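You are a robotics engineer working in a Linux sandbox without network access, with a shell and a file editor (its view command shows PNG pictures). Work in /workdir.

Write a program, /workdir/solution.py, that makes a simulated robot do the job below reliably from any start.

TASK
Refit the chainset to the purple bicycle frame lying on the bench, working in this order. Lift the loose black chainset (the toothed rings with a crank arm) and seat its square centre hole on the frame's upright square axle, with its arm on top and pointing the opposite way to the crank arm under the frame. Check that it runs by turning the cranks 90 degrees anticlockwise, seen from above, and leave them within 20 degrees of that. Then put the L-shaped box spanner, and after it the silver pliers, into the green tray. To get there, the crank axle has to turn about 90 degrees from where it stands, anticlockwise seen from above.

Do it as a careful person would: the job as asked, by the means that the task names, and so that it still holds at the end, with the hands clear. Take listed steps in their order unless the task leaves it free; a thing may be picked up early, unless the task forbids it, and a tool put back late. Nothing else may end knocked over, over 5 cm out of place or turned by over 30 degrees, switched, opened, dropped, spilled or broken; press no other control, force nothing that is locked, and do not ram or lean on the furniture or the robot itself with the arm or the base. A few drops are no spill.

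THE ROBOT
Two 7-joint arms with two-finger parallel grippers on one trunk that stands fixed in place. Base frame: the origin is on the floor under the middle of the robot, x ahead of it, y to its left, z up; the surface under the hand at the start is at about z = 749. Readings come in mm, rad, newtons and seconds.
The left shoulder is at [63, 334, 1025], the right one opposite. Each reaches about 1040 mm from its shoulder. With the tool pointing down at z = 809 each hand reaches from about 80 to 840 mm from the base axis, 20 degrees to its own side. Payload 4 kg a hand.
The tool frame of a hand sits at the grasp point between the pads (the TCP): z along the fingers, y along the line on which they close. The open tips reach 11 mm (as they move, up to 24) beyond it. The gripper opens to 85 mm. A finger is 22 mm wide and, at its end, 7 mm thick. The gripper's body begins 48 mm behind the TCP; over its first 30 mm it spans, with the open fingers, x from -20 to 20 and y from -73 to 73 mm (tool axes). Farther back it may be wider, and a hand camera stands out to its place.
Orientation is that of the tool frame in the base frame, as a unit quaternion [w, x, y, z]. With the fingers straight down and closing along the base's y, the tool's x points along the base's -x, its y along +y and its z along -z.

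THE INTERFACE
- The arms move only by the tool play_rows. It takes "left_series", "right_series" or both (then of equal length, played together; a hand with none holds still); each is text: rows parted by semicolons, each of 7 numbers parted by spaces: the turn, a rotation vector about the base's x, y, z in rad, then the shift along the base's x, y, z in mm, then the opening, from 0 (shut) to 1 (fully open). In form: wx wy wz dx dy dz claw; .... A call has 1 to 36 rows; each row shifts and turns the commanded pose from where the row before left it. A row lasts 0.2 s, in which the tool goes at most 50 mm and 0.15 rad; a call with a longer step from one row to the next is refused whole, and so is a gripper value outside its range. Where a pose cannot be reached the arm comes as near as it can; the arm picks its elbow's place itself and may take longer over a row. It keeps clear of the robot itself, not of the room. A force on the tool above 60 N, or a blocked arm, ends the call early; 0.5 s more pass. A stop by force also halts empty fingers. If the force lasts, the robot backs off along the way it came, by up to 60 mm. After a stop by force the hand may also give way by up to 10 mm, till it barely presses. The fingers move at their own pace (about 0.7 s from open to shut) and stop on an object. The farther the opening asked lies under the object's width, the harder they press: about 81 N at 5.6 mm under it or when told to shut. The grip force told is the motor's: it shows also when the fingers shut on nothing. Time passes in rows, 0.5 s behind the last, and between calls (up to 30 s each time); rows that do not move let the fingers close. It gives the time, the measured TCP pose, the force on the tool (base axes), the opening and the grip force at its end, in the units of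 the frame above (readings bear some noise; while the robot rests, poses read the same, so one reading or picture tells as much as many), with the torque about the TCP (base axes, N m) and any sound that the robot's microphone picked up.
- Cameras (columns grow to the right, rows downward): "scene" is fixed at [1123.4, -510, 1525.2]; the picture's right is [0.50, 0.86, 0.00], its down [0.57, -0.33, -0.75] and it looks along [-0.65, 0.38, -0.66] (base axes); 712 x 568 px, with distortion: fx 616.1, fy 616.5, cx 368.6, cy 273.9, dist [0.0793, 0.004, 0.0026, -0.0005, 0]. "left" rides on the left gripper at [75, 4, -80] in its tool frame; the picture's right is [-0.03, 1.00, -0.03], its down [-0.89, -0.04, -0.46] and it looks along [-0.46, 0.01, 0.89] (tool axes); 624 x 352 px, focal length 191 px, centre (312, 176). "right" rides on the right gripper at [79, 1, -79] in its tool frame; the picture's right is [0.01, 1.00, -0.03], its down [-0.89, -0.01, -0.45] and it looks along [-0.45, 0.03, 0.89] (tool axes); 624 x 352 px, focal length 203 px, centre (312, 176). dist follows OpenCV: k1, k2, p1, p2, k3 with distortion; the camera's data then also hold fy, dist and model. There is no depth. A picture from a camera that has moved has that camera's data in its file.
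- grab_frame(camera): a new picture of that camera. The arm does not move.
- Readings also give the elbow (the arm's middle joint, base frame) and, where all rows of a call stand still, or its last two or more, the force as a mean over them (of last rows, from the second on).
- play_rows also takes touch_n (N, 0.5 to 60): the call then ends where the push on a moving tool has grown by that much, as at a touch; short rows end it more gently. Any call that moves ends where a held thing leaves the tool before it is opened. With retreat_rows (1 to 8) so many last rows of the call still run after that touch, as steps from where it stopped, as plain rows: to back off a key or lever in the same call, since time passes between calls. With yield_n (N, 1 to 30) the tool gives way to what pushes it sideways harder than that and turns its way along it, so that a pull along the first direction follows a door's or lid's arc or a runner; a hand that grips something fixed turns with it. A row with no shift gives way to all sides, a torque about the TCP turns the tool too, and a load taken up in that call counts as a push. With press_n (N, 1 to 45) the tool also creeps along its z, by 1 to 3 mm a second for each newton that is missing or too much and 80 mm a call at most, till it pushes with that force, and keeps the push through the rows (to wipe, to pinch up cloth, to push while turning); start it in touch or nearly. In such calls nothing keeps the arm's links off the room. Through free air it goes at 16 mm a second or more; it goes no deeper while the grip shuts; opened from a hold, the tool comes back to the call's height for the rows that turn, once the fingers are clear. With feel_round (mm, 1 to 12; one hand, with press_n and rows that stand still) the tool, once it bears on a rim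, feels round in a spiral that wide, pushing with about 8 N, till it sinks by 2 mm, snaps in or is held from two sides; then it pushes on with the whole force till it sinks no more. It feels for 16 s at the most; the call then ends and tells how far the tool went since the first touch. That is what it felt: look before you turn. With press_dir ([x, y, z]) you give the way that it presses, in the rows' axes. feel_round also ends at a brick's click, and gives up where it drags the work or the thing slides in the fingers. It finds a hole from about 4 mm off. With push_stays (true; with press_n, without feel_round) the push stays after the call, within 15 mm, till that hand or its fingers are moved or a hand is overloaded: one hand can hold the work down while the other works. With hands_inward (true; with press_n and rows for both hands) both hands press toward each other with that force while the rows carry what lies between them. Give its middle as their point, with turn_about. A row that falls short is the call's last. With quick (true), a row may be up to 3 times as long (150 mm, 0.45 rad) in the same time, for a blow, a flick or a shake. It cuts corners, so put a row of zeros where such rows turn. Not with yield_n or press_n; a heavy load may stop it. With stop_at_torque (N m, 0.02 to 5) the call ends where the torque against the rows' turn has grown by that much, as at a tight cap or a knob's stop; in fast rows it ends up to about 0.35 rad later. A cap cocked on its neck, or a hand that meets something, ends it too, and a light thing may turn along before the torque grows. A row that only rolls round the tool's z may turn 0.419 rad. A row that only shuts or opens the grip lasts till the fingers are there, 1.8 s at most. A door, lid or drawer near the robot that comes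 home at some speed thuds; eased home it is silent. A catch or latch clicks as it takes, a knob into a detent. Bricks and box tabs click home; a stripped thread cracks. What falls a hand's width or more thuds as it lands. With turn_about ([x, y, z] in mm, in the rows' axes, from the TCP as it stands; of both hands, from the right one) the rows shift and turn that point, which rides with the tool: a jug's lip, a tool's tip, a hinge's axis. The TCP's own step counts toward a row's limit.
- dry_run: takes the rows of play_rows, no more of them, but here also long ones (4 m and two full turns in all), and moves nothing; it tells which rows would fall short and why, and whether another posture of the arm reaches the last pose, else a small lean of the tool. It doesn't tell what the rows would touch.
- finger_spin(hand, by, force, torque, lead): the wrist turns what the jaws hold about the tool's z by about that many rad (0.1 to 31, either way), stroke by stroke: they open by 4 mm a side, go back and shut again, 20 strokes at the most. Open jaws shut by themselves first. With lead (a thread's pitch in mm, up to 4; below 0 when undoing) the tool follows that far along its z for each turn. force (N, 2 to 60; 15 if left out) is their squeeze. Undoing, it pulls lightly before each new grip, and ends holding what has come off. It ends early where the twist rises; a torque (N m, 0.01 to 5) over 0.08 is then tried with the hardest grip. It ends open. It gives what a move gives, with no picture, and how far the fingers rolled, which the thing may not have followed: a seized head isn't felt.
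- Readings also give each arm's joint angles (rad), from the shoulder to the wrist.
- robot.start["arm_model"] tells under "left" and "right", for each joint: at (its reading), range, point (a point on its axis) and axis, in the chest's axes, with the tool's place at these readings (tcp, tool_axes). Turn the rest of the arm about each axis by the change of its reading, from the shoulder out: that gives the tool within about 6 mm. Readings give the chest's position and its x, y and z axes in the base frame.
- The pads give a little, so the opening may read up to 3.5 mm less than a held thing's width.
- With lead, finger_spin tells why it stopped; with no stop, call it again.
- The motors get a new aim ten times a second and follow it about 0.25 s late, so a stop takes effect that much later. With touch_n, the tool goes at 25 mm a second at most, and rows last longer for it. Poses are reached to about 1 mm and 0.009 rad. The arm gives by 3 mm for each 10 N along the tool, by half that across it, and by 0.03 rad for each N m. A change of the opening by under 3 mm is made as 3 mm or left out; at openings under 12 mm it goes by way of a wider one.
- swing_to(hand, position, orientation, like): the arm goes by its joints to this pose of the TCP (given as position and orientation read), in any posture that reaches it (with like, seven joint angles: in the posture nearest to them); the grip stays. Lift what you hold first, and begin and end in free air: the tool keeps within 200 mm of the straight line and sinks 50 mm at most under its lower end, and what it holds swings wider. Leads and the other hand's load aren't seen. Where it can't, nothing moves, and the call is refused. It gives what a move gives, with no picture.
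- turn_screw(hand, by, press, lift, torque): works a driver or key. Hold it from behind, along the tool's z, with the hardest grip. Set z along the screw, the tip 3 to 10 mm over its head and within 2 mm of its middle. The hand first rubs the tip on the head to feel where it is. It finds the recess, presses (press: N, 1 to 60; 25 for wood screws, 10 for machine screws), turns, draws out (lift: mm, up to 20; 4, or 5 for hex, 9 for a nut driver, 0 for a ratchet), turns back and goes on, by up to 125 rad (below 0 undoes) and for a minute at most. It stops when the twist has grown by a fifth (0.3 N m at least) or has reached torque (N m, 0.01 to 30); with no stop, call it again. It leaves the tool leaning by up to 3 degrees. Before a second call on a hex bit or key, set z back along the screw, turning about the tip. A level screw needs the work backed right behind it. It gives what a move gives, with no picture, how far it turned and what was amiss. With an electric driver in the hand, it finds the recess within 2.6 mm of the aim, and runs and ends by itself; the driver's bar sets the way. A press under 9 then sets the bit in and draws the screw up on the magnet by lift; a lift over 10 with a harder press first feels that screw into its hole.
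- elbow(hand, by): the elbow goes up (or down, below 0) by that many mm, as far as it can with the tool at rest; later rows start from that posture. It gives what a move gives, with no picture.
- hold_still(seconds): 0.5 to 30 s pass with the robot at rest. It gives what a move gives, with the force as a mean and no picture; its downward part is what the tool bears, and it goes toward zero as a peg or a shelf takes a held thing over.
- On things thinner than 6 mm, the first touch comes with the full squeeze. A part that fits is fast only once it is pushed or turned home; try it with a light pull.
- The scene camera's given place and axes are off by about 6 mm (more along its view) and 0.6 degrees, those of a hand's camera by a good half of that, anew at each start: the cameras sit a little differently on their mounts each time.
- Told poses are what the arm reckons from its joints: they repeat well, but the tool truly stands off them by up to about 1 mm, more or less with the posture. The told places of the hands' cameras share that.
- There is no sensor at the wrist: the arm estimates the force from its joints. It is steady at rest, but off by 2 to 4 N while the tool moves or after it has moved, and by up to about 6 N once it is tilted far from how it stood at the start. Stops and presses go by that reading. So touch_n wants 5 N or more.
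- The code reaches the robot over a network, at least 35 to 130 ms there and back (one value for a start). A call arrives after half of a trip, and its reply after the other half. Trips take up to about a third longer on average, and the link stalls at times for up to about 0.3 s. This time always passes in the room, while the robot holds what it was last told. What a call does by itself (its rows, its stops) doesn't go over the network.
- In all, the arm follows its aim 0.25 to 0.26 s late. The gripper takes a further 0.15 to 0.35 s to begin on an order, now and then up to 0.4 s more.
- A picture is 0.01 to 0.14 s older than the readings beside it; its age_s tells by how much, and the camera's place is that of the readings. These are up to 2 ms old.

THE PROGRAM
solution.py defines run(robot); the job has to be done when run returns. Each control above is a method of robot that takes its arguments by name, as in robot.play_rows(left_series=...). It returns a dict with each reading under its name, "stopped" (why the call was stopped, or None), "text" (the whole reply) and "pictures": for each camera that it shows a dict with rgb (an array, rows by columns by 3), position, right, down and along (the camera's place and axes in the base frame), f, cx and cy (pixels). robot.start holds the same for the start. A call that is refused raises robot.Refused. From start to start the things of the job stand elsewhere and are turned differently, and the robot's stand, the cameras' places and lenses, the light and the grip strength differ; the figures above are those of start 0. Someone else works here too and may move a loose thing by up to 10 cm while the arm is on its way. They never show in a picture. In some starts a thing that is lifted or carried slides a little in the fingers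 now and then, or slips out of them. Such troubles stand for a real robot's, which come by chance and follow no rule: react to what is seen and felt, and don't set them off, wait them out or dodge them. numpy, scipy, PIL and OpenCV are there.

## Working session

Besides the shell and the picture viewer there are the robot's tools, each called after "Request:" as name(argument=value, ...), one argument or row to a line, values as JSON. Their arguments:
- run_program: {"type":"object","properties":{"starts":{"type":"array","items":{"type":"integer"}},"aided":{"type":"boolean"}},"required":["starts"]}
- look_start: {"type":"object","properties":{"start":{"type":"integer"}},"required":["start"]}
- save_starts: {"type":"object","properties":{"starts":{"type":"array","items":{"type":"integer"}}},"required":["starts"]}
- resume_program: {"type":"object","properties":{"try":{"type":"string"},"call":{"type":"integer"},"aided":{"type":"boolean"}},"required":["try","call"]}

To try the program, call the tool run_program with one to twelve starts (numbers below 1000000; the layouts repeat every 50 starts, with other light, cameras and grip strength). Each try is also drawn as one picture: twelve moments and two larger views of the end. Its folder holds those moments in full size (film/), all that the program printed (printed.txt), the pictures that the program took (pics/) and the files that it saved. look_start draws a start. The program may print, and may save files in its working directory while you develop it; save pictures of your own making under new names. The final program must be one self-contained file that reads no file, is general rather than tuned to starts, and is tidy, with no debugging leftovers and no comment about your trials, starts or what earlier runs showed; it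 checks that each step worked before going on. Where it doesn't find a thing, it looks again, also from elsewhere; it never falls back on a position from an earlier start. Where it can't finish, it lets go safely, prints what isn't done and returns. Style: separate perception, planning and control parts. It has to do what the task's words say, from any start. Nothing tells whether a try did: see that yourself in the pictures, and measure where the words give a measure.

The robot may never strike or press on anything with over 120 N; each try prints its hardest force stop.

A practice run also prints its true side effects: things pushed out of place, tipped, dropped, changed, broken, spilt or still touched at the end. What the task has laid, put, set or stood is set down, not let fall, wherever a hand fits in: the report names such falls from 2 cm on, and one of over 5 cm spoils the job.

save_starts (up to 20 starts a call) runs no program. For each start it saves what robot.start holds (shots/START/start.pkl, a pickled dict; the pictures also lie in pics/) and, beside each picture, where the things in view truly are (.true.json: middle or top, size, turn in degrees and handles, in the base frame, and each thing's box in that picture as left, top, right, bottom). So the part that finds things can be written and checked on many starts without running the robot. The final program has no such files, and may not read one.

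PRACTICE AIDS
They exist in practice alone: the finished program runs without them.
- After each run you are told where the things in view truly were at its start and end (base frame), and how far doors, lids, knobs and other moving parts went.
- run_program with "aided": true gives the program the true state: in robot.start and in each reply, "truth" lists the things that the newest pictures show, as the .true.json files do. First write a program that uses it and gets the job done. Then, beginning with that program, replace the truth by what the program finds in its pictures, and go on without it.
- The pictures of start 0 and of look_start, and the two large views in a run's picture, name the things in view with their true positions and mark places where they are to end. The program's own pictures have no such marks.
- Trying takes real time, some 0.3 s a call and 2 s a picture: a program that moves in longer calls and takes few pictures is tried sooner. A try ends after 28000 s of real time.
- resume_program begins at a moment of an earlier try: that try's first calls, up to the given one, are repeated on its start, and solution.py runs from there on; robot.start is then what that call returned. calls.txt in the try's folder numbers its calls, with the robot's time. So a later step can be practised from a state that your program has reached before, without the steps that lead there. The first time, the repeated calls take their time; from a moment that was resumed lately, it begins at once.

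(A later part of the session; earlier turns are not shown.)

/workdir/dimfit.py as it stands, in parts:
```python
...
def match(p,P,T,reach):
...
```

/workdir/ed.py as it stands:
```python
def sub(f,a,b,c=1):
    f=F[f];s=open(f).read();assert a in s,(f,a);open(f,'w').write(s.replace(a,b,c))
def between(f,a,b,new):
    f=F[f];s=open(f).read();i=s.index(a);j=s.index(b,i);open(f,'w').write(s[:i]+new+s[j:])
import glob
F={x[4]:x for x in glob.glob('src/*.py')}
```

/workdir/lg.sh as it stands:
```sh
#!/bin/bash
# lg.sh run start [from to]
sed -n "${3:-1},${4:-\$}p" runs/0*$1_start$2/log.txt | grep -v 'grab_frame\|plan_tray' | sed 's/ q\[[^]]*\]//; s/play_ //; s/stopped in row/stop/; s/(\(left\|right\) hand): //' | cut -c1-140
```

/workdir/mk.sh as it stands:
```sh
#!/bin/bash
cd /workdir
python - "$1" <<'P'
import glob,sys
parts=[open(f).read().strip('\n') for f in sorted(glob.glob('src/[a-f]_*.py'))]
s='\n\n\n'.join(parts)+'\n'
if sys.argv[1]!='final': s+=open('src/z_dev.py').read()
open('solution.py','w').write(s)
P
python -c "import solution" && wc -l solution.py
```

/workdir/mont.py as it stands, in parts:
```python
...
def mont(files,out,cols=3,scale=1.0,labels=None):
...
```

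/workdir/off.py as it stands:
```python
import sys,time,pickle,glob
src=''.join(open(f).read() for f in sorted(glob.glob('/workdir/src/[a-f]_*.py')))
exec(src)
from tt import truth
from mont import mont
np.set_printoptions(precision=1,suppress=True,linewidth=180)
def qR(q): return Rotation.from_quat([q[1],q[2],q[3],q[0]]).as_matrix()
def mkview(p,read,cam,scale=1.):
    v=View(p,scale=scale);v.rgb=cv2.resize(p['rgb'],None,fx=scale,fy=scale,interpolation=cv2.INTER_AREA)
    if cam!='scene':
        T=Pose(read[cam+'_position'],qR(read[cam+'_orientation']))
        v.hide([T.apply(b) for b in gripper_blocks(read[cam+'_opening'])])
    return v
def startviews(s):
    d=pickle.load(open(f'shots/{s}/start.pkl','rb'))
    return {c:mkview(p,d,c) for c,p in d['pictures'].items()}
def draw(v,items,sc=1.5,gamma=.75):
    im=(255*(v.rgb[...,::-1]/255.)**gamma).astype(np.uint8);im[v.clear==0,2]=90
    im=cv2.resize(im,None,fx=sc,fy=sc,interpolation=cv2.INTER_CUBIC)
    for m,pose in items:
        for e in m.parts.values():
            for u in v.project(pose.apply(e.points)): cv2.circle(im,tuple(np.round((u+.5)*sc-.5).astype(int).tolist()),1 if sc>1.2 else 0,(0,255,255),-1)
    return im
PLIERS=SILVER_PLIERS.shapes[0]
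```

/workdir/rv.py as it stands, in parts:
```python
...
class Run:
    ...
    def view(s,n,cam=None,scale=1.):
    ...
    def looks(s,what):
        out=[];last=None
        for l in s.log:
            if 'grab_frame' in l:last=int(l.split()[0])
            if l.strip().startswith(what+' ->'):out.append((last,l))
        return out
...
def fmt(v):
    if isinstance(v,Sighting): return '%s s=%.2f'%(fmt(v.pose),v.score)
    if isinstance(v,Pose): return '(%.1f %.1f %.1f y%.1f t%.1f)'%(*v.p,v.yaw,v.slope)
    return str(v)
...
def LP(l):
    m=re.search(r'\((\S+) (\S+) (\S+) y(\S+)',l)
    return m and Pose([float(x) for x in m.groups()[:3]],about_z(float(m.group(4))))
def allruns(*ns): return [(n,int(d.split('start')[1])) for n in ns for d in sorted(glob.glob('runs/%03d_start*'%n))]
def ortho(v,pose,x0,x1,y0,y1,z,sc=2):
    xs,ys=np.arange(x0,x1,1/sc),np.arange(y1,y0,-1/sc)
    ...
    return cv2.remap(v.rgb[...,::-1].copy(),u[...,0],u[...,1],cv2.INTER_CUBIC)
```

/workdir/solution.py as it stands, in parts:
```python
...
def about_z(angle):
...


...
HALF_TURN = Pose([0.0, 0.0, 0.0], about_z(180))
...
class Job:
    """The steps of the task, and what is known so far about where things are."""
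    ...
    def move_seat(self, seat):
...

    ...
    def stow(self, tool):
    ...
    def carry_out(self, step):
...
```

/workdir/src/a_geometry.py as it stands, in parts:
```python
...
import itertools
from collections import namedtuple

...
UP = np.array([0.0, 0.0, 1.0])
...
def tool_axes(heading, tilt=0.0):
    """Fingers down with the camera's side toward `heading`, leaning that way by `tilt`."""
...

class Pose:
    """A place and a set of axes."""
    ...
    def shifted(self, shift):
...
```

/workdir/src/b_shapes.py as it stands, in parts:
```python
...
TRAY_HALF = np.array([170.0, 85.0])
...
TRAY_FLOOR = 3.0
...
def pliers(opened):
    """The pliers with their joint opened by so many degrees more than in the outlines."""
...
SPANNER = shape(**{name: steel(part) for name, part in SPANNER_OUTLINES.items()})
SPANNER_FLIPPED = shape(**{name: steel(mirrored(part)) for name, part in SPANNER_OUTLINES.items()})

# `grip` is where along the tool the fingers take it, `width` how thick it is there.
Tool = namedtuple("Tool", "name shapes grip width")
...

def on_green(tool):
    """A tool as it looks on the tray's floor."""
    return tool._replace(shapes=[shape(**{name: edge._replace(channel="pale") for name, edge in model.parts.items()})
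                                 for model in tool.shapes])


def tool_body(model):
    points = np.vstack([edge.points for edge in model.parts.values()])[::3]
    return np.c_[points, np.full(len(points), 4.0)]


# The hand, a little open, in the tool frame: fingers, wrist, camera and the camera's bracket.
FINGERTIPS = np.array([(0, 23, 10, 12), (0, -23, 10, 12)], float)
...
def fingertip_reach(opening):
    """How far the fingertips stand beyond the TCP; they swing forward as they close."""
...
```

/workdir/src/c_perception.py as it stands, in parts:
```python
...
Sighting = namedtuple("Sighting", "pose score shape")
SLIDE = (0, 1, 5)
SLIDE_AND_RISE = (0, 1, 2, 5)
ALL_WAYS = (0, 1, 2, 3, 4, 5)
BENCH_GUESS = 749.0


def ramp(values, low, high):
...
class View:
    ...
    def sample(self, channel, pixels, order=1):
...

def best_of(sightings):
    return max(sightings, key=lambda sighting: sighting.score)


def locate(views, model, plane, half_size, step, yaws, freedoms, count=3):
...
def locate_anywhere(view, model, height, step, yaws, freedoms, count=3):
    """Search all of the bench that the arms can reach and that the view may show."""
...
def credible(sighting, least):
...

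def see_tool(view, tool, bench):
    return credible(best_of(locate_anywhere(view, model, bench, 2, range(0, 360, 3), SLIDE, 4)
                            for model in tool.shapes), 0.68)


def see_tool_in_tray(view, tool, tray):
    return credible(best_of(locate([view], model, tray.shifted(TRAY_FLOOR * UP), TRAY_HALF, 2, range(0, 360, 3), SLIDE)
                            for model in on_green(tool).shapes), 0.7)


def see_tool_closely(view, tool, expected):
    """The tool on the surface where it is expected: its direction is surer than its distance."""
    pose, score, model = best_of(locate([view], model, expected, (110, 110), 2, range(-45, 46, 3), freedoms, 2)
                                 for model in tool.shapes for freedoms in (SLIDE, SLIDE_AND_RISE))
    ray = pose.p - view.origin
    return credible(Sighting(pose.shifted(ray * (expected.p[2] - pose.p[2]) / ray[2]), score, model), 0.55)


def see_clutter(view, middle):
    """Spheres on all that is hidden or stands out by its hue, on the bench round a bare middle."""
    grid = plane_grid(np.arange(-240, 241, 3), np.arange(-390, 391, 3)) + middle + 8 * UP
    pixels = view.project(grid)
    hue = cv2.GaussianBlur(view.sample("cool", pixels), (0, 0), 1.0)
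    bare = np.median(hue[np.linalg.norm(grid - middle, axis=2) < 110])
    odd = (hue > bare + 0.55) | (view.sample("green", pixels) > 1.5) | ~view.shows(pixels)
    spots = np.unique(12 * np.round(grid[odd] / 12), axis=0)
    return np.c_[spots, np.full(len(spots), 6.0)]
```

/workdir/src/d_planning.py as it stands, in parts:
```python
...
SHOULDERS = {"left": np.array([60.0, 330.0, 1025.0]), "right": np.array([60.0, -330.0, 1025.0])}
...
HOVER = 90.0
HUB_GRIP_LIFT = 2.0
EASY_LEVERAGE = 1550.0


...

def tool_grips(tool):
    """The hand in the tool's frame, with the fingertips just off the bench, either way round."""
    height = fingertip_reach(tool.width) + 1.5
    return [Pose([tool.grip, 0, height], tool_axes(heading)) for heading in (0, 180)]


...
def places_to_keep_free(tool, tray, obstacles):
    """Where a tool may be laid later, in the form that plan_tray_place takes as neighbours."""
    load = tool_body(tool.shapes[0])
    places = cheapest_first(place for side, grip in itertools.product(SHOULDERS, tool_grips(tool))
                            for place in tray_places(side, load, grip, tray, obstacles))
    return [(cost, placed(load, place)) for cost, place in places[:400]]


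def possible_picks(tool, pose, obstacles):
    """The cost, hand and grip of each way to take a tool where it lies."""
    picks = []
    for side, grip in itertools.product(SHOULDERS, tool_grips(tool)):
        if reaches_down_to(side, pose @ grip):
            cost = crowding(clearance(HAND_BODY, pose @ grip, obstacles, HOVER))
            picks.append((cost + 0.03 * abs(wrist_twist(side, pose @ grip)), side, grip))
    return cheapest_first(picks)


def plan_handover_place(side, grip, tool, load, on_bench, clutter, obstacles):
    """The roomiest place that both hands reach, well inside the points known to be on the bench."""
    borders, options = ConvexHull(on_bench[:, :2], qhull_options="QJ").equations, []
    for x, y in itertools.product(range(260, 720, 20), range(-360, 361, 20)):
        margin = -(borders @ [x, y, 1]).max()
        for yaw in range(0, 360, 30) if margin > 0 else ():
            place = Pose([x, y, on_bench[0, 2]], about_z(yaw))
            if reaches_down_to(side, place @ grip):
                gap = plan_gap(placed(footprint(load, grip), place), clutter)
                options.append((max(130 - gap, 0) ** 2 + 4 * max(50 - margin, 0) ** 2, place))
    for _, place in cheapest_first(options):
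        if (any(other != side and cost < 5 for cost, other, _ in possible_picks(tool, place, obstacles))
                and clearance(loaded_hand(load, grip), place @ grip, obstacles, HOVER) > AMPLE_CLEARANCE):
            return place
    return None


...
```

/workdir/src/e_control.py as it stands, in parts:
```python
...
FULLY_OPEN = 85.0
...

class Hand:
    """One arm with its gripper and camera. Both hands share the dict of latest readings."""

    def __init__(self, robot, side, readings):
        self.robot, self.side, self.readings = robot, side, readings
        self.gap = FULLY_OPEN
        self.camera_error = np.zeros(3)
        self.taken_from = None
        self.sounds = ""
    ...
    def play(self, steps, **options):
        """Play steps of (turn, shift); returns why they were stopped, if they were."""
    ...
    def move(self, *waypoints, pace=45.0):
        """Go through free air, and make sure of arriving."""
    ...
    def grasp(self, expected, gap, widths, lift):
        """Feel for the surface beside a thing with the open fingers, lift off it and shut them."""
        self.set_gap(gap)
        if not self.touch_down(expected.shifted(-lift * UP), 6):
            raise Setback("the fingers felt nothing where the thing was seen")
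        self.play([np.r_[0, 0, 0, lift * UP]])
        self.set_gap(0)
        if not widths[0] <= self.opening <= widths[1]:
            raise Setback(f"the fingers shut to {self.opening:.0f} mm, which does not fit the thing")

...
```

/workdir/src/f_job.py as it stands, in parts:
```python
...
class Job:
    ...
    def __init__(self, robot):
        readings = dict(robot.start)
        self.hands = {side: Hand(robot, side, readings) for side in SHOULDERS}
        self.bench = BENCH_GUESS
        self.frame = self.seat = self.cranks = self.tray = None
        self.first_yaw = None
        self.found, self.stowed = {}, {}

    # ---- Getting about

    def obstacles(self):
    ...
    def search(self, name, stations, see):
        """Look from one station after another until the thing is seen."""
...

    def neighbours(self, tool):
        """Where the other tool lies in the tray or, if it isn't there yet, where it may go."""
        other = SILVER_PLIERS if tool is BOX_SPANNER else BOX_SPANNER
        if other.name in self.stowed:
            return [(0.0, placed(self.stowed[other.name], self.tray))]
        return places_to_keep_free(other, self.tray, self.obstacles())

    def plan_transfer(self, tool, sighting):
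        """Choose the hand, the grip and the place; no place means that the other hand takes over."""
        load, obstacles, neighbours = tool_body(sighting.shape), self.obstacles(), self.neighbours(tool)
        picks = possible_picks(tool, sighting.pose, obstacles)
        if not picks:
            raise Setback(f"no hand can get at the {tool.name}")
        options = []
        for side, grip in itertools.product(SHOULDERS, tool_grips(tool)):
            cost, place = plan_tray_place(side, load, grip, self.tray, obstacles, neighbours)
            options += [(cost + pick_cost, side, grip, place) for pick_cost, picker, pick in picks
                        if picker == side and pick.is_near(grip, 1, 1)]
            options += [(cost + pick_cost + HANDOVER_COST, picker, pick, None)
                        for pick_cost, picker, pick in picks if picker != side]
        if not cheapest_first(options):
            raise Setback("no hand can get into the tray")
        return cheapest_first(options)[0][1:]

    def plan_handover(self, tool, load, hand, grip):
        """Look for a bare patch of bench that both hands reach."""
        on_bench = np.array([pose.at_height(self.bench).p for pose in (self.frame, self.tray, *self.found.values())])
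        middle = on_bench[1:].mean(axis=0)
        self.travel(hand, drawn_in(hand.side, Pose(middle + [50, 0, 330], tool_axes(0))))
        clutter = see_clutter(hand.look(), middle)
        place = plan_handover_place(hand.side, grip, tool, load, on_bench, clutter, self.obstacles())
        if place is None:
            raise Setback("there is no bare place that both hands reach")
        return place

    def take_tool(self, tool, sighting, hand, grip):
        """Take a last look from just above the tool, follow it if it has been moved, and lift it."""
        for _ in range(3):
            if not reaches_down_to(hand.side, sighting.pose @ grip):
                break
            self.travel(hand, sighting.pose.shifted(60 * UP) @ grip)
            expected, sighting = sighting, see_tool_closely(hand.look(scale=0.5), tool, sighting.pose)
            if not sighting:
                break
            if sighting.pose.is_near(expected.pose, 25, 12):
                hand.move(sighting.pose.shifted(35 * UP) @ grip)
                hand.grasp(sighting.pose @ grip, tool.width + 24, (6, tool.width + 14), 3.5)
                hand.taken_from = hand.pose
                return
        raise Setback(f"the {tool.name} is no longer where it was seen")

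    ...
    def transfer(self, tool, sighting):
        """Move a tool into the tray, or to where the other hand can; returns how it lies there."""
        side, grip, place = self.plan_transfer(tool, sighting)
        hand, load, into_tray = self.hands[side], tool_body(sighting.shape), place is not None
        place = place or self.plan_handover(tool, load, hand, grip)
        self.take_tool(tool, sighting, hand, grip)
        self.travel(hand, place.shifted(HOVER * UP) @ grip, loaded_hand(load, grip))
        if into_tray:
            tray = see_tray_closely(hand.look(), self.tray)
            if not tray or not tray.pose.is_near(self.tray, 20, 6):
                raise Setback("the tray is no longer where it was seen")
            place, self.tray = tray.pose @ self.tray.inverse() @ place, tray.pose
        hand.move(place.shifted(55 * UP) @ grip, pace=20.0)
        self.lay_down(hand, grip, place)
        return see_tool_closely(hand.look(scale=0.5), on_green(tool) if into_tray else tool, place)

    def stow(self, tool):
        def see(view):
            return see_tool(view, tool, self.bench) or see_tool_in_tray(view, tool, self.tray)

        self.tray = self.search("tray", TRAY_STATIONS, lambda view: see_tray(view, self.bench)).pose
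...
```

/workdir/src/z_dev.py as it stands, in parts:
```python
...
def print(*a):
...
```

```bash
cd /workdir && cat > /tmp/e.py <<'E'
from ed import *
sub('c','''    """Spheres on all that is hidden or stands out by its hue, on the bench round a bare middle."""''','''    """Spheres on all that is hidden, dark or of another hue, on the bench round a bare middle."""''')
sub('c','''    hue = cv2.GaussianBlur(view.sample("cool", pixels), (0, 0), 1.0)
''','''    hue, light = (cv2.GaussianBlur(view.sample(channel, pixels), (0, 0), 1.0) for channel in ("cool", "light"))
''')
sub('c','''    odd = (hue > bare + 0.55) |''','''    dark = light < 0.82 * cv2.morphologyEx(light, cv2.MORPH_CLOSE, np.ones((13, 13), np.uint8))
    odd = dark | (hue > bare + 0.55) |''')
E
python3 /tmp/e.py; grep -n "PRINT" runs/016_start20/log.txt | head -20; ./lg.sh 16 20 | awk '/Done: putting the box/{f=1} f' | head -50; grep -h "Setback" runs/01[356]*/log.txt | cut -c1-110 | sed 's/row [0-9]*//' | sort | uniq -c
```

```text
4:PRINT Done: getting the arms ready
52:PRINT Done: seating the chainset
70:PRINT Done: turning the cranks
98:PRINT Done: putting the box spanner into the tray
122:PRINT Setback: the right arm stopped: stopped in row 3 (right hand): the held thing left the tool; the commanded pose is now the measured one
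149:PRINT Setback: the fingers shut to 0 mm, which does not fit the thing
198:PRINT Setback: no hand can get at the pliers
244:PRINT Setback: no hand can get at the pliers
290:PRINT Setback: no hand can get at the pliers
323:PRINT Setback: no hand can get at the pliers
369:PRINT Setback: no hand can get at the pliers
415:PRINT Setback: no hand can get at the pliers
461:PRINT Setback: no hand can get at the pliers
507:PRINT Setback: no hand can get at the pliers
553:PRINT Setback: no hand can get at the pliers
599:PRINT Setback: no hand can get at the pliers
602:PRINT NOT done: putting the pliers into the tray
PRINT Done: putting the box spanner into the tray
71 t147 l n16  (499.5 560.5 1149.5 y-0.2 t0.3) op85.2 F[0.8, -0.4, -1.0]  
    see_tray -> (575.3 233.1 758.0 y171.3 t0.0) s=0.91  0.2s
    see_tool -> (469.6 -506.5 758.0 y84.9 t0.0) s=0.94  3.0s
74 t154 r n12  (512.3 -169.6 1087.5 y-0.1 t0.1) op85.2 F[1.7, -0.3, -0.4]  
    see_clutter -> [[ 228. -456.  768.    6.]  [ 228. -444.  0.0s
    plan_handover_place -> (460.0 -200.0 758.0 y90.0 t0.0)  0.4s
76 t159 r n19  (467.9 -526.3 843.4 y-94.8 t0.1) op85.2 F[0.3, -0.7, 0.9]  
    see_tool_closely -> (468.8 -509.7 758.0 y85.1 t0.0) s=0.97  0.7s
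78 t160 r n2  (467.1 -530.1 818.2 y-94.8 t0.1) op85.2 F[-0.4, -2.2, 0.6]  
79 t162 r n2  (467.2 -530.0 818.4 y-94.8 t0.1) op40.0 F[-0.4, -2.1, 0.6]  
80 t166 r n28 {'touch_n': 6} (467.6 -530.2 779.8 y-95.3 t0.1) op40.0 F[1.5, -1.3, 1.5] stop 15 the force on  
81 t167 r n1  (467.8 -530.1 783.0 y-95.3 t0.0) op40.0 F[1.1, -1.5, -0.3]  
82 t168 r n2  (467.5 -530.1 783.0 y-95.2 t0.1) op16.8 F[0.1, -1.5, -0.4]  
83 t172 r n16  (459.6 -219.5 873.4 y-90.0 t0.1) op16.8 F[0.2, -1.2, -2.8]  
84 t173 r n3  (459.8 -220.0 838.4 y-90.0 t0.3) op0.0 F[-0.1, -0.7, -0.3] stop 3 the held thing 
PRINT Setback: the right arm stopped: stop 3 the held thing left the tool; the commanded pose is now the measured one
85 t174 l n2  (499.7 559.7 1149.8 y-0.2 t0.3) op85.2 F[-0.3, -0.6, -0.3]  
86 t175 r n2  (459.7 -220.0 838.6 y-90.0 t0.2) op0.0 F[-0.2, -0.7, -0.3]  
87 t177 r n2  (459.7 -220.0 838.6 y-90.0 t0.2) op16.0 F[-0.2, -0.7, -0.4]  
88 t178 r n4  (459.5 -220.1 928.6 y-90.0 t0.2) op16.0 F[0.8, -1.4, -0.3]  
89 t180 r n2  (459.6 -220.1 928.5 y-90.0 t0.2) op85.2 F[0.8, -1.4, -0.3]  
    see_tray -> (575.8 233.7 758.0 y171.3 t0.0) s=0.90  0.2s
91 t184 r n18  (500.3 -559.8 1149.3 y-0.3 t0.2) op85.2 F[-0.1, -0.3, 0.3]  
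    see_tool -> (528.6 -192.7 758.0 y101.9 t0.0) s=0.94  2.9s
93 t190 r n12  (512.8 -169.1 1088.2 y0.3 t0.4) op85.2 F[0.1, -1.0, 0.4]  
    see_clutter -> [[ 228. -468.  768.    6.]  [ 228. -456.  0.0s
    plan_handover_place -> (420.0 -240.0 758.0 y90.0 t0.0)  0.4s
95 t196 r n20  (532.3 -211.7 843.1 y101.9 t0.4) op85.2 F[0.0, -0.8, 0.1]  
    see_tool_closely -> (527.6 -193.2 758.0 y102.1 t0.0) s=0.97  0.7s
97 t197 r n2  (532.3 -212.5 819.0 y101.9 t0.1) op85.2 F[-0.2, -0.6, 0.2]  
98 t199 r n2  (532.3 -212.6 819.1 y101.9 t0.1) op39.5 F[-0.2, -0.5, 0.2]  
99 t203 r n28 {'touch_n': 6} (531.4 -212.8 779.7 y101.9 t0.1) op39.5 F[0.3, -0.9, 1.5] stop 15 the force on  
100 t203 r n1  (531.5 -212.9 783.1 y101.9 t0.1) op39.5 F[0.7, -0.6, -0.1]  
101 t205 r n2  (531.7 -212.5 783.0 y102.3 t0.3) op0.0 F[1.1, -0.8, -0.2]  
PRINT Setback: the fingers shut to 0 mm, which does not fit the thing
102 t206 l n2  (499.7 559.7 1149.8 y-0.2 t0.3) op85.2 F[0.6, 0.2, -0.3]  
103 t207 r n2  (531.7 -212.5 783.1 y102.3 t0.3) op0.0 F[1.1, -0.8, -0.2]  
104 t209 r n2  (531.7 -212.5 783.1 y102.3 t0.3) op16.0 F[1.1, -0.9, -0.3]  
105 t210 r n4  (531.8 -212.8 873.8 y102.3 t0.3) op16.0 F[0.9, -0.5, -0.8]  
106 t212 r n2  (531.8 -212.7 873.5 y102.3 t0.3) op84.8 F[0.9, -0.5, -0.7]  
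    see_tray -> (575.7 233.7 758.0 y171.2 t0.0) s=0.90  0.2s
108 t217 r n21  (500.0 -560.2 1149.6 y-0.3 t0.2) op84.8 F[0.6, -1.6, -0.4]  
    rejected (429.3 -215.5 758.0 y126.9 t0.0) s=0.41
    see_tool -> None  2.9s
    rejected (402.7 227.4 761.0 y63.5 t0.0) s=0.10
    see_tool_in_tray -> None  1.1s
110 t224 l n12  (499.3 149.4 1120.2 y-0.1 t0.1) op85.2 F[0.9, 0.2, -1.3]  
    rejected (674.4 522.8 758.0 y-75.1 t0.0) s=0.47
    see_tool -> None  2.9s
     10 PRINT Setback: no hand can get at the pliers
      2 PRINT Setback: the box spanner is no longer where it was seen
      1 PRINT Setback: the chainset is no longer in the fingers as it was taken
      7 PRINT Setback: the fingers shut to 0 mm, which does not fit the thing
      1 PRINT Setback: the left arm fell short of its goal
      7 PRINT Setback: the left arm stopped: stopped in  (left hand): the held thing left the tool; the commanded
      1 PRINT Setback: the load left the fingers on the way down
      2 PRINT Setback: the right arm stopped: stopped in  (right hand): the held thing left the tool; the comman
      6 PRINT Setback: the right arm stopped: stopped in  (right hand): the held thing left the tool; the command
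      2 PRINT Setback: the tray is no longer where it was seen
```

```bash
cd /workdir && cat > /tmp/a.py <<'E'
from rv import *
r=Run(16,20)
L=r.looks('see_tool')
for l in L[2:12]:print(l)
ims=[]
for n in (96,109,113,115):
    v=r.view(n);im=draw(v,[],1.2)
    ims.append(im)
n,l=[x for x in L[3:] if 'None' not in x[1]][0]
ims.append(draw(r.view(n),[(PLIERS,LP(l))],1.2))
o=ortho(r.view(113),Pose([453,-264,758]),-150,150,-141,141,5,1.5)
ims.append(o)
mont(ims,'v/a.png',2,1)
E
python3 /tmp/a.py
```

```text
(92, '    see_tool -> (528.6 -192.7 758.0 y101.9 t0.0) s=0.94  2.9s')
(109, '    see_tool -> None  2.9s')
(111, '    see_tool -> None  2.9s')
(114, '    see_tool -> None  2.9s')
(116, '    see_tool -> None  2.9s')
(118, '    see_tool -> None  3.0s')
(120, '    see_tool -> None  3.0s')
(123, '    see_tool -> (876.3 240.6 758.0 y143.4 t0.0) s=0.80  3.1s')
(128, '    see_tool -> None  3.0s')
(130, '    see_tool -> None  3.1s')Traceback (most recent call last):
  File "/tmp/a.py", line 7, in <module>
    v=r.view(n);im=draw(v,[],1.2)
  File "/workdir/rv.py", line 11, in view
    cam=cam or a['camera'];p=dict(r['pictures'][cam]);files=[f for f in sorted(glob.glob(s.dir+'/pics/*.png')) if '/000_' not in f];idx=[x[0] for x in s.rec if x[1]=='grab_frame']
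               ~^^^^^^^^^^
KeyError: 'camera'
```

```bash
cd /workdir && sed -i 's/(96,109,113,115)/(96,109,114,116)/; s/r.view(113)/r.view(114)/' /tmp/a.py && python3 /tmp/a.py >/dev/null
```

```text
(no output)
```

View /workdir/v/a.png

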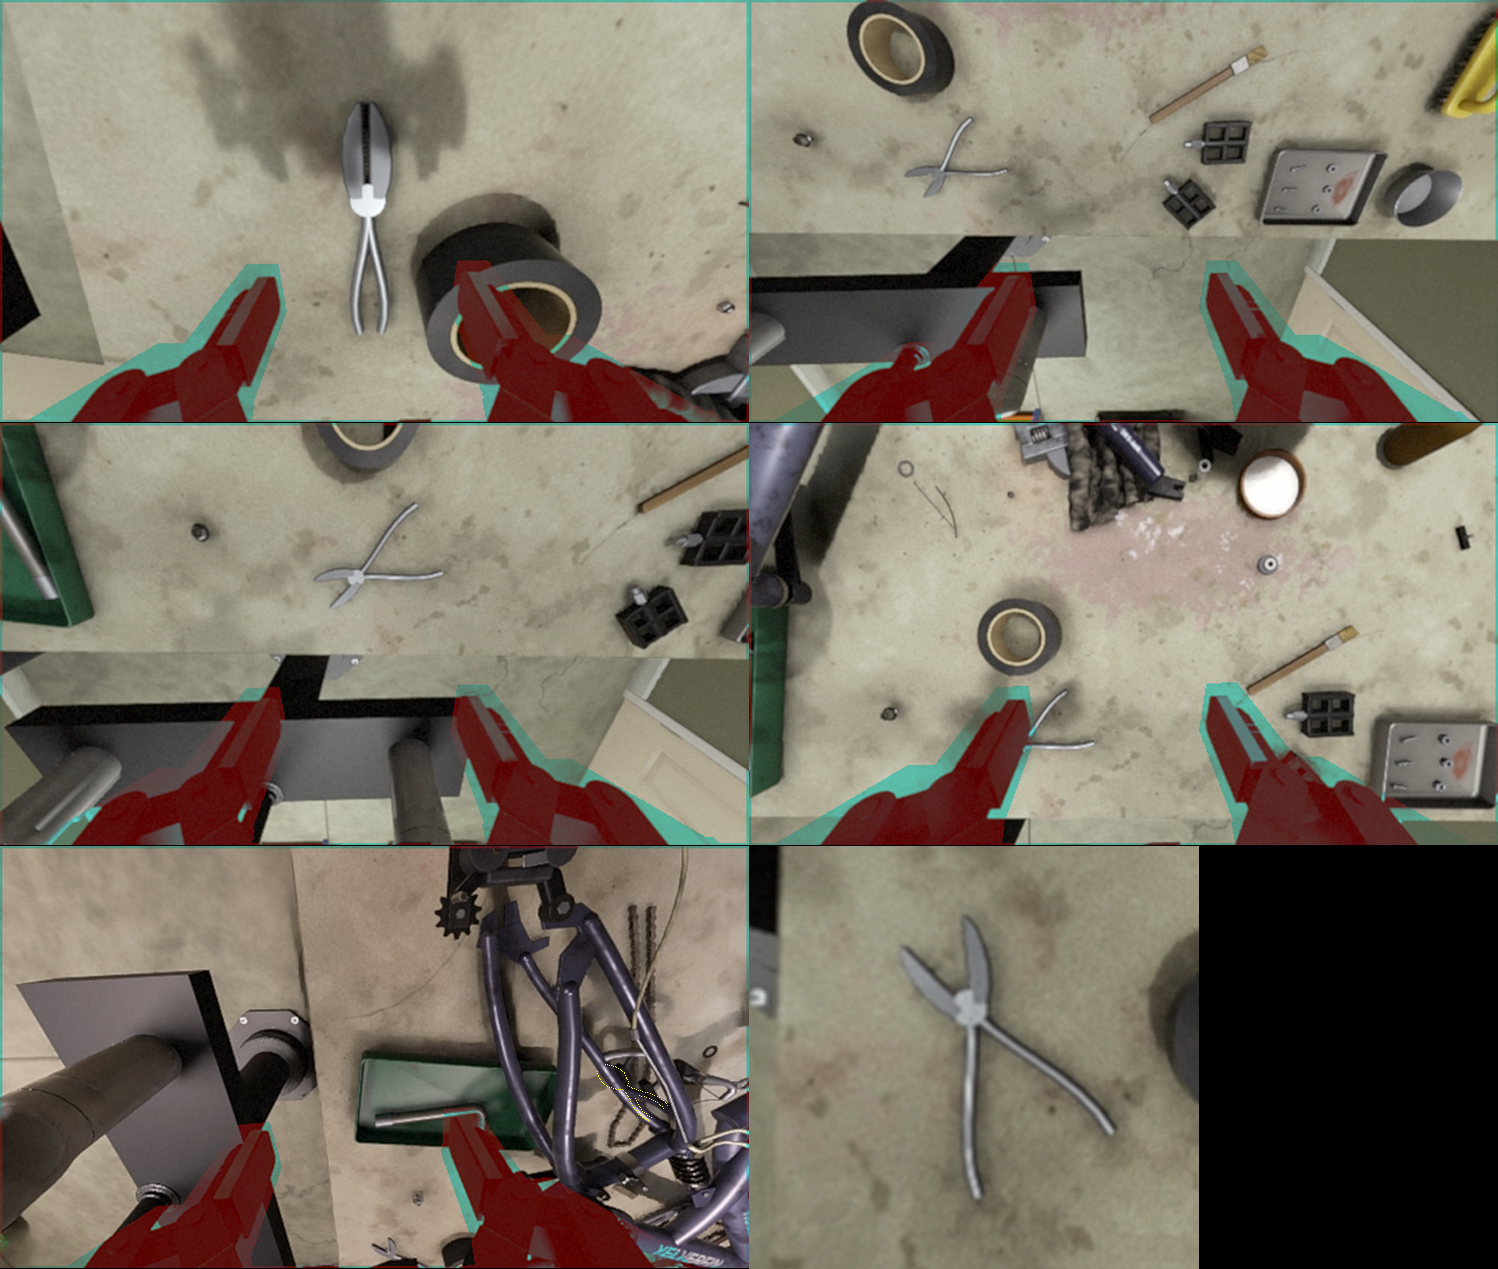

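```bash
cd /workdir && cat > /tmp/a.py <<'E'
import glob,re
for f in sorted(glob.glob('runs/0*/log.txt')):
    L=open(f).read().split('\n')
    for i,l in enumerate(L):
        if 'the held thing' in l and not l.startswith('PRINT'):
            p=re.search(r'\((\S+) (\S+) (\S+) ',l).groups()
            g=[x for x in L[:i] if ' n1 ' in x][-1];q=re.search(r'\((\S+) (\S+) (\S+) ',g).groups()
            d=sum('PRINT Done' in x for x in L[:i])
            nx=[x.strip() for x in L[i:] if re.match(r' +see_(tool|chainset|tool_in_tray) ->',x) and 'None' not in x][:1]
            print(f[5:-8],'CTSP'[d-1] if d else '?',[round(float(a)-float(b)) for a,b in zip(p,q)],[round(float(a)) for a in p[:2]],nx[0][:62] if nx else '')
E
python3 /tmp/a.py
```

```text
013_start2 P [0, 2, 88] [459, -432] see_tool -> (465.1 -413.1 756.6 y78.1 t0.0) s=0.96  2.6s
013_start2 P [7, 28, 89] [468, -404] see_tool -> (468.3 -409.8 756.6 y75.9 t0.0) s=0.96  2.5s
013_start2 P [20, 60, 88] [484, -369] see_tool -> (510.2 -387.7 756.6 y52.1 t0.0) s=0.96  2.7s
013_start29 P [0, 0, 89] [522, -34] see_tool -> (535.6 -8.2 758.0 y7.3 t0.0) s=0.76  2.6s
013_start4 S [1, 1, 88] [366, -232] see_tool -> (370.2 -231.0 756.2 y-101.6 t0.0) s=0.82  0.8s
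013_start4 S [0, 0, 77] [369, -234] see_tool -> (370.0 -232.2 756.2 y-106.5 t0.0) s=0.77  0.9s
013_start5 P [-1, 2, 99] [599, -30] see_tool -> (614.3 -7.8 742.6 y7.5 t0.0) s=0.94  2.7s
015_start15 P [-8, 4, 94] [509, -12] see_tool -> (531.3 -40.6 747.3 y-56.0 t0.0) s=0.94  3.1s
015_start7 C [0, -1, 88] [654, -148] see_chainset -> (654.2 -154.6 838.1 y72.3 t0.8) s=0.92  1.4s
015_start8 P [-1, 6, 90] [570, -377] see_tool -> (563.8 -401.2 743.0 y-107.7 t0.0) s=0.95  3.1s
016_start19 C [34, 299, 134] [680, 216] see_chainset -> (681.6 213.1 941.3 y92.7 t1.9) s=0.68  14.5s
016_start19 P [-30, 73, 93] [454, -31] see_tool -> (446.4 -65.0 744.3 y-105.8 t0.0) s=0.91  3.1s
016_start20 P [-8, 310, 55] [460, -220] see_tool -> (528.6 -192.7 758.0 y101.9 t0.0) s=0.94  2.9s
016_start23 P [-1, 0, 245] [350, -516] see_tool -> (369.1 -500.5 739.7 y-5.4 t0.0) s=0.87  3.0s
```

```bash
cd /workdir && cat > /tmp/e.py <<'E'
from ed import *
between('b','# `grip` is where along the tool','def on_green','''# `holds` are the places along a tool where the fingers may take it, the best one first.
# `squeezed` is the shape that it takes in the fingers, if it doesn't stay as it lay.
Tool = namedtuple("Tool", "name shapes holds squeezed")
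BOX_SPANNER = Tool("box spanner", [SPANNER, SPANNER_FLIPPED], (0.0, 40.0, -35.0), None)
SILVER_PLIERS = Tool("pliers", [pliers(opened) for opened in sorted(range(-6, 40, 3), key=abs)],
                     (-20.0, 22.0), pliers(0))


''')
between('b','def tool_body','# The hand, a little open','''def outline_points(model):
    return np.vstack([edge.points for edge in model.parts.values()])


def width_at(model, hold):
    x, y, _ = outline_points(model).T
    return 2 * np.abs(y[np.abs(x - hold) < 12]).max()


def tool_body(model):
    points = outline_points(model)[::3]
    return np.c_[points, np.full(len(points), 4.0)]


''')
sub('c','''def best_of(sightings):
    return max(sightings, key=lambda sighting: sighting.score)
''','''def best_of(sightings, enough=np.inf):
    """The best of the sightings, or the first that is good enough."""
    best = None
    for sighting in sightings:
        if best is None or sighting.score > best.score:
            best = sighting
        if best.score >= enough:
            break
    return best
''')
between('c','def see_tool(','def see_clutter','''def see_tool(view, tool, bench):
    sightings = (locate_anywhere(view, model, bench, 2, range(0, 360, 3), SLIDE, 4) for model in tool.shapes)
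    return credible(best_of(sightings, CERTAIN), 0.68)


def see_tool_in_tray(view, tool, tray):
    sightings = (locate([view], model, tray.shifted(TRAY_FLOOR * UP), TRAY_HALF, 2, range(0, 360, 3), SLIDE)
                 for model in on_green(tool).shapes)
    return credible(best_of(sightings, CERTAIN), 0.7)


def see_tool_closely(view, tool, expected):
    """The tool on the surface where it is expected: its direction is surer than its distance."""
    sightings = (locate([view], model, expected, (110, 110), 2, range(-45, 46, 3), freedoms, 2)
                 for model in tool.shapes for freedoms in (SLIDE, SLIDE_AND_RISE))
    pose, score, model = best_of(sightings, CERTAIN)
    ray = pose.p - view.origin
    return credible(Sighting(pose.shifted(ray * (expected.p[2] - pose.p[2]) / ray[2]), score, model), 0.55)


''')
sub('c','BENCH_GUESS = 749.0\n','BENCH_GUESS = 749.0\nCERTAIN = 0.92\n')
sub('d','''def tool_grips(tool):
    """The hand in the tool's frame, with the fingertips just off the bench, either way round."""
    height = fingertip_reach(tool.width) + 1.5
    return [Pose([tool.grip, 0, height], tool_axes(heading)) for heading in (0, 180)]''','''def tool_grips(hold):
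    """The hand in a tool's frame, with the fingertips just off the bench, either way round."""
    return [Pose([hold, 0, TOOL_GRIP_HEIGHT], tool_axes(heading)) for heading in (0, 180)]''')
sub('d','HUB_GRIP_LIFT = 2.0\n','HUB_GRIP_LIFT = 2.0\nTOOL_GRIP_HEIGHT = 25.4\n')
sub('d','itertools.product(SHOULDERS, tool_grips(tool))\n                            for place','itertools.product(SHOULDERS, tool_grips(tool.holds[0]))\n                            for place')
sub('d','def possible_picks(tool, pose','def possible_picks(hold, pose')
sub('d','itertools.product(SHOULDERS, tool_grips(tool)):','itertools.product(SHOULDERS, tool_grips(hold)):')
sub('d','def plan_handover_place(side, grip, tool, load','def plan_handover_place(side, grip, load')
sub('d','possible_picks(tool, place','possible_picks(grip.p[0], place')
sub('a','from collections import namedtuple','from collections import Counter, namedtuple')
sub('f','        self.found, self.stowed = {}, {}\n','        self.found, self.stowed = {}, {}\n        self.holds_blocked = Counter()\n')
sub('f','''    def plan_transfer(self, tool, sighting):''','''    def plan_transfer(self, tool, pose, load):''')
sub('f','''        load, obstacles, neighbours = tool_body(sighting.shape), self.obstacles(), self.neighbours(tool)
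        picks = possible_picks(tool, sighting.pose, obstacles)''','''        obstacles, neighbours = self.obstacles(), self.neighbours(tool)
        picks = possible_picks(self.hold(tool), pose, obstacles)''')
sub('f','tool_grips(tool))','tool_grips(self.hold(tool)))')
sub('f','''    def neighbours(self, tool):''','''    def hold(self, tool):
        return tool.holds[self.holds_blocked[tool.name] % len(tool.holds)]

    def neighbours(self, tool):''')
sub('f','def plan_handover(self, tool, load, hand, grip)','def plan_handover(self, load, hand, grip)')
sub('f','plan_handover_place(hand.side, grip, tool, load','plan_handover_place(hand.side, grip, load')
sub('f','''                hand.move(sighting.pose.shifted(35 * UP) @ grip)
                hand.grasp(sighting.pose @ grip, tool.width + 24, (6, tool.width + 14), 3.5)
                hand.taken_from = hand.pose
                return
''','''                self.grasp_tool(tool, sighting, hand, grip)
                return
''')
sub('f','''    def take_tool(self''','''    def grasp_tool(self, tool, sighting, hand, grip):
        width = width_at(sighting.shape, grip.p[0])
        hand.move(sighting.pose.shifted(45 * UP) @ grip)
        try:
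            hand.grasp(sighting.pose @ grip, min(width + 27, FULLY_OPEN), (6, width + 17), 3.5)
        except Obstructed:
            self.holds_blocked[tool.name] += 1
            raise
        hand.taken_from = hand.pose

    def take_tool(self''')
sub('f','follow it if it has been moved, and lift it.','follow it if it has been moved, and grasp it.')
sub('f','''        side, grip, place = self.plan_transfer(tool, sighting)
        hand, load, into_tray = self.hands[side], tool_body(sighting.shape), place is not None
        place = place or self.plan_handover(tool, load, hand, grip)''','''        load = tool_body(tool.squeezed or sighting.shape)
        side, grip, place = self.plan_transfer(tool, sighting.pose, load)
        hand, into_tray = self.hands[side], place is not None
        place = place or self.plan_handover(load, hand, grip)''')
sub('f','''            return see_tool(view, tool, self.bench) or see_tool_in_tray(view, tool, self.tray)
''','''            seen = see_tool(view, tool, self.bench)
            if seen and possible_picks(self.hold(tool), seen.pose, self.obstacles()):
                return seen
            return see_tool_in_tray(view, tool, self.tray)
''')
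sub('e','''class Hand:''','''class Obstructed(Setback):
    """The fingers came down on something beside the thing that they were to take."""


class Hand:''')
sub('e','''        self.play([np.r_[0, 0, 0, lift * UP]])''','''        if self.pose.p[2] > expected.p[2] + 18:
            raise Obstructed("the fingers met something on the way down")
        self.play([np.r_[0, 0, 0, lift * UP]])''')
E
python3 /tmp/e.py && ./mk.sh && cat > /tmp/a.py <<'E'
from rv import *
r=Run(16,20)
for n in (109,114):
    t=time.time();s=see_tool(r.view(n),SILVER_PLIERS,758.);print(fmt(s),[m is s.shape for m in SILVER_PLIERS.shapes].index(True),time.time()-t,[width_at(s.shape,h) for h in SILVER_PLIERS.holds])
print([width_at(PLIERS,h) for h in SILVER_PLIERS.holds],[width_at(SPANNER,h) for h in BOX_SPANNER.holds])
# touch heights against expectation
for n,st in allruns(13,15,16):
    L=Run(n,st).log;o=[]
    for i,l in enumerate(L):
        if "'touch_n': 6" in l:
            j=i+1 if "'touch_n': 10" in L[i+1] else i
            prev=[x for x in L[:i] if '_closely ->' in x][-1]
            o.append(('C' if 'chainset' in prev else '')+'%.0f'%(LP(L[j]).p[2]-LP(L[i-1]).p[2]+(30 if 'chainset' in prev else 35)))
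    print(st,' '.join(o),end=' | ')
E
python3 /tmp/a.py
```

```text
1497 solution.py
(451.1 -232.4 758.0 y115.7 t0.0) s=0.90 13 7.779752254486084 [np.float64(35.98127047320261), np.float64(50.74809631015117)]
(451.4 -233.4 758.0 y115.2 t0.0) s=0.92 13 7.494687795639038 [np.float64(35.98127047320261), np.float64(50.74809631015117)]
[np.float64(15.708323343554804), np.float64(35.09711291759916)] [np.float64(14.0), np.float64(14.0), np.float64(14.0)]
0 C-5 C-2 -2 -2 -1 | 2 C-9 C-2 -3 -2 -2 -1 -2 -3 | 29 C-4 C-4 -3 -3 -3 -4 5 -4 -3 | 37 C-8 C-2 -2 -2 -3 | 4 C0 C-4 -5 -4 -5 -4 -5 -4 | 5 C-1 C-3 -4 -4 -4 -3 | 10 C7 C-0 -4 -4 -4 | 11 C-5 C-2 C-3 -2 -3 | 12 C-9 C-2 -4 -3 -4 | 13 C-7 C-2 -2 -2 | 14 C-3 C-2 -3 -2 | 15 C-4 C-3 -6 -6 -5 -4 | 6 C-5 C-3 -7 -7 -7 | 7 C-6 C-3 C-3 -5 -4 | 8 C-2 C-2 -4 -4 -3 5 -3 | 9 C-5 C-2 -2 -2 | 16 C1 C-3 -2 -4 -3 | 17 C-6 C-3 -4 -4 -3 | 18 C-5 C-2 -4 -3 | 19 C-5 C-11 C-3 -3 -2 -3 -3 | 20 C-2 C-4 -5 -4 -4 | 21 C3 C-1 -6 -6 -5 -6 | 22 C-2 C-2 -4 -3 | 23 C6 C-1 C-2 -2 -1 -2 -2 | 24 C-4 C-3 -3 -2 -3 | 25 C-2 C-3 -6 -8 -6 | 61 C-5 C-3 -4 -2 | 65 C-4 C-2 -3 5 -3 -2 | 
```

```bash
cd /workdir && cat mk.sh; cat > res.py <<'E'
"""res.py run start step : dev build that resumes at a tool step with the state known from that try's log"""
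import sys,os
from rv import *
r=Run(sys.argv[1],sys.argv[2]);fr=LP(r.looks('see_frame')[-1][1]);ax=LP(r.looks('see_axle')[-1][1])
os.system('./mk.sh')
pre=open(sys.argv[4]).read() if len(sys.argv)>4 else 'def _pre(job): pass\n'
open('solution.py','a').write(pre+f'''
def _run(robot):
    job=Job(robot);job.frame=Pose({fr.p.tolist()},about_z({fr.yaw}));job.move_seat(Pose({ax.p.tolist()},about_z({ax.yaw}))@HALF_TURN)
    job.cranks=job.seat@Pose([0,0,0],about_z(92));job.first_yaw=job.seat.yaw
    _pre(job)
    for t in {sys.argv[3]!r}: print('Done',t,job.carry_out(lambda: job.stow(BOX_SPANNER if t=='S' else SILVER_PLIERS)))
    job.carry_out(job.withdraw)
''')
E
cat > /tmp/pre.py <<'E'
def _pre(job): job.found={'a':Pose([360,-200,758]),'pliers':Pose([469,-506,758])}
E
python3 res.py 16 20 SP /tmp/pre.py
```

```text
#!/bin/bash
cd /workdir
python - "$1" <<'P'
import glob,sys
parts=[open(f).read().strip('\n') for f in sorted(glob.glob('src/[a-f]_*.py'))]
s='\n\n\n'.join(parts)+'\n'
if sys.argv[1]!='final': s+=open('src/z_dev.py').read()
open('solution.py','w').write(s)
P
python -c "import solution" && wc -l solution.py
1497 solution.py
```

Request:
resume_program(
  try="016_start20",
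  call=106,
)

```text
start 20: the program ran to its end; ended at 374 s after 75 calls; force stops 0; side effects: none; picture: runs/017_start20/film.png
truly, at the start (base frame, mm): crank axle middle [708.0, 17.0, 825.0], turned to 4.4 degrees (shut 0.0, open 360.0); box spanner middle [360.0, -251.0, 770.0], turned -96.0 degrees; tool tray middle [569.0, 226.0, 777.0], turned -9.0 degrees; pliers middle [469.0, -542.0, 762.0], turned 0.0 degrees; crank bolt middle [513.0, -30.0, 769.0], turned -94.0 degrees; swing arm middle [722.0, 299.0, 860.0], turned to -0.0 degrees (shut 0.0, open 4.0); chainset middle [654.0, -189.0, 831.0], turned -100.0 degrees
truly, at the end (base frame, mm): crank axle middle [746.0, 62.0, 824.0], turned to 98.6 degrees (shut 0.0, open 360.0); box spanner middle [536.0, 183.0, 774.0], turned -176.0 degrees; tool tray middle [569.0, 226.0, 777.0], turned -9.0 degrees; pliers middle [531.0, 257.0, 766.0], turned -97.0 degrees; spare pedal middle [421.0, -660.0, 768.0], turned -46.0 degrees; pedal middle [498.0, -696.0, 768.0], turned 2.0 degrees; grease brush middle [589.0, -706.0, 763.0], turned -60.0 degrees; spare pedal platform middle [381.0, -699.0, 768.0], turned to 0.0 degrees (shut 0.0, open 360.0); pedal platform middle [500.0, -752.0, 768.0], turned to 0.0 degrees (shut 0.0, open 360.0); swing arm middle [722.0, 299.0, 860.0], turned to -0.0 degrees (shut 0.0, open 4.0)
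truly, parts that move: crank axle turns from 0 (shut) to 360 (open) degrees: 4.4 at the start, 4.4 to 98.6 on the way, 98.6 at the end; swing arm turns from 0 (shut) to 4 (open) degrees: -0 at the start, -0 to -0 on the way, -0 at the end; pliers handle turns from -6 (shut) to 32 (open) degrees: -0 at the start, -6 to 32 on the way, -6 at the end; spare pedal platform turns from 0 (shut) to 360 (open) degrees: 0 at the start, 0 to 0 on the way, 0 at the end; pedal platform turns from 0 (shut) to 360 (open) degrees: 0 at the start, 0 to 0 on the way, 0 at the end; derailleur cage turns from 0 (shut) to 70 (open) degrees: -0 at the start, -0 to -0 on the way, -0 at the end; spanner jaw slides from 0 (shut) to 43 (open) mm: 9.7 at the start, 9.7 to 9.7 on the way, 9.7 at the end; twelfth length of chain turns from -100 (shut) to 100 (open) degrees: 0 at the start, 0 to 0 on the way, 0 at the end
Done S True
Setback: the right arm stopped: stopped in row 6 (right hand): the held thing left the tool; the commanded pose is now the measured one
Setback: the left arm stopped: stopped in row 4 (left hand): the held thing left the tool; the commanded pose is now the measured one
Done P True
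```

```bash
cd /workdir && sed -i 's/range(-6, 40, 3), key=abs/range(-6, 34, 3), key=abs/' src/b_shapes.py && ./mk.sh && cat chk.py
```

```text
1497 solution.py
# chk.py RUN : one line for each start
import sys,glob,re
for n in sys.argv[1:]:
  for d in sorted(glob.glob('runs/%03d_start*'%int(n)),key=lambda d:int(d.split('start')[1])):
    L=open(d+'/log.txt').read()
    f=re.findall(r'see_frame -> \(\S+ \S+ \S+ y(\S+) .* s=(\S+)',L);a=re.findall(r'see_axle -> \(\S+ \S+ \S+ y(\S+) .* s=(\S+)',L)
    sc=lambda w:min([float(x) for x in re.findall(w+r' -> .* s=(\S+)',L)] or [0])
    print(d[5:],'crank-frame',[round(float(x[0])-float(f[0][0])) for x in a],'|',re.findall(r'NOTE seated (.*)',L)[-1:][0][-45:] if 'NOTE seated' in L else None,'| turned',re.findall(r'NOTE turned (\S+)',L),'| min',*['%.2f'%sc(w) for w in ('see_frame','see_axle','see_chainset','see_chainset_closely','see_tray','see_tray_closely','see_tool','see_tool_closely')],'| 2nd touch',len(re.findall(r"touch_n': 1[02]",L)))
```

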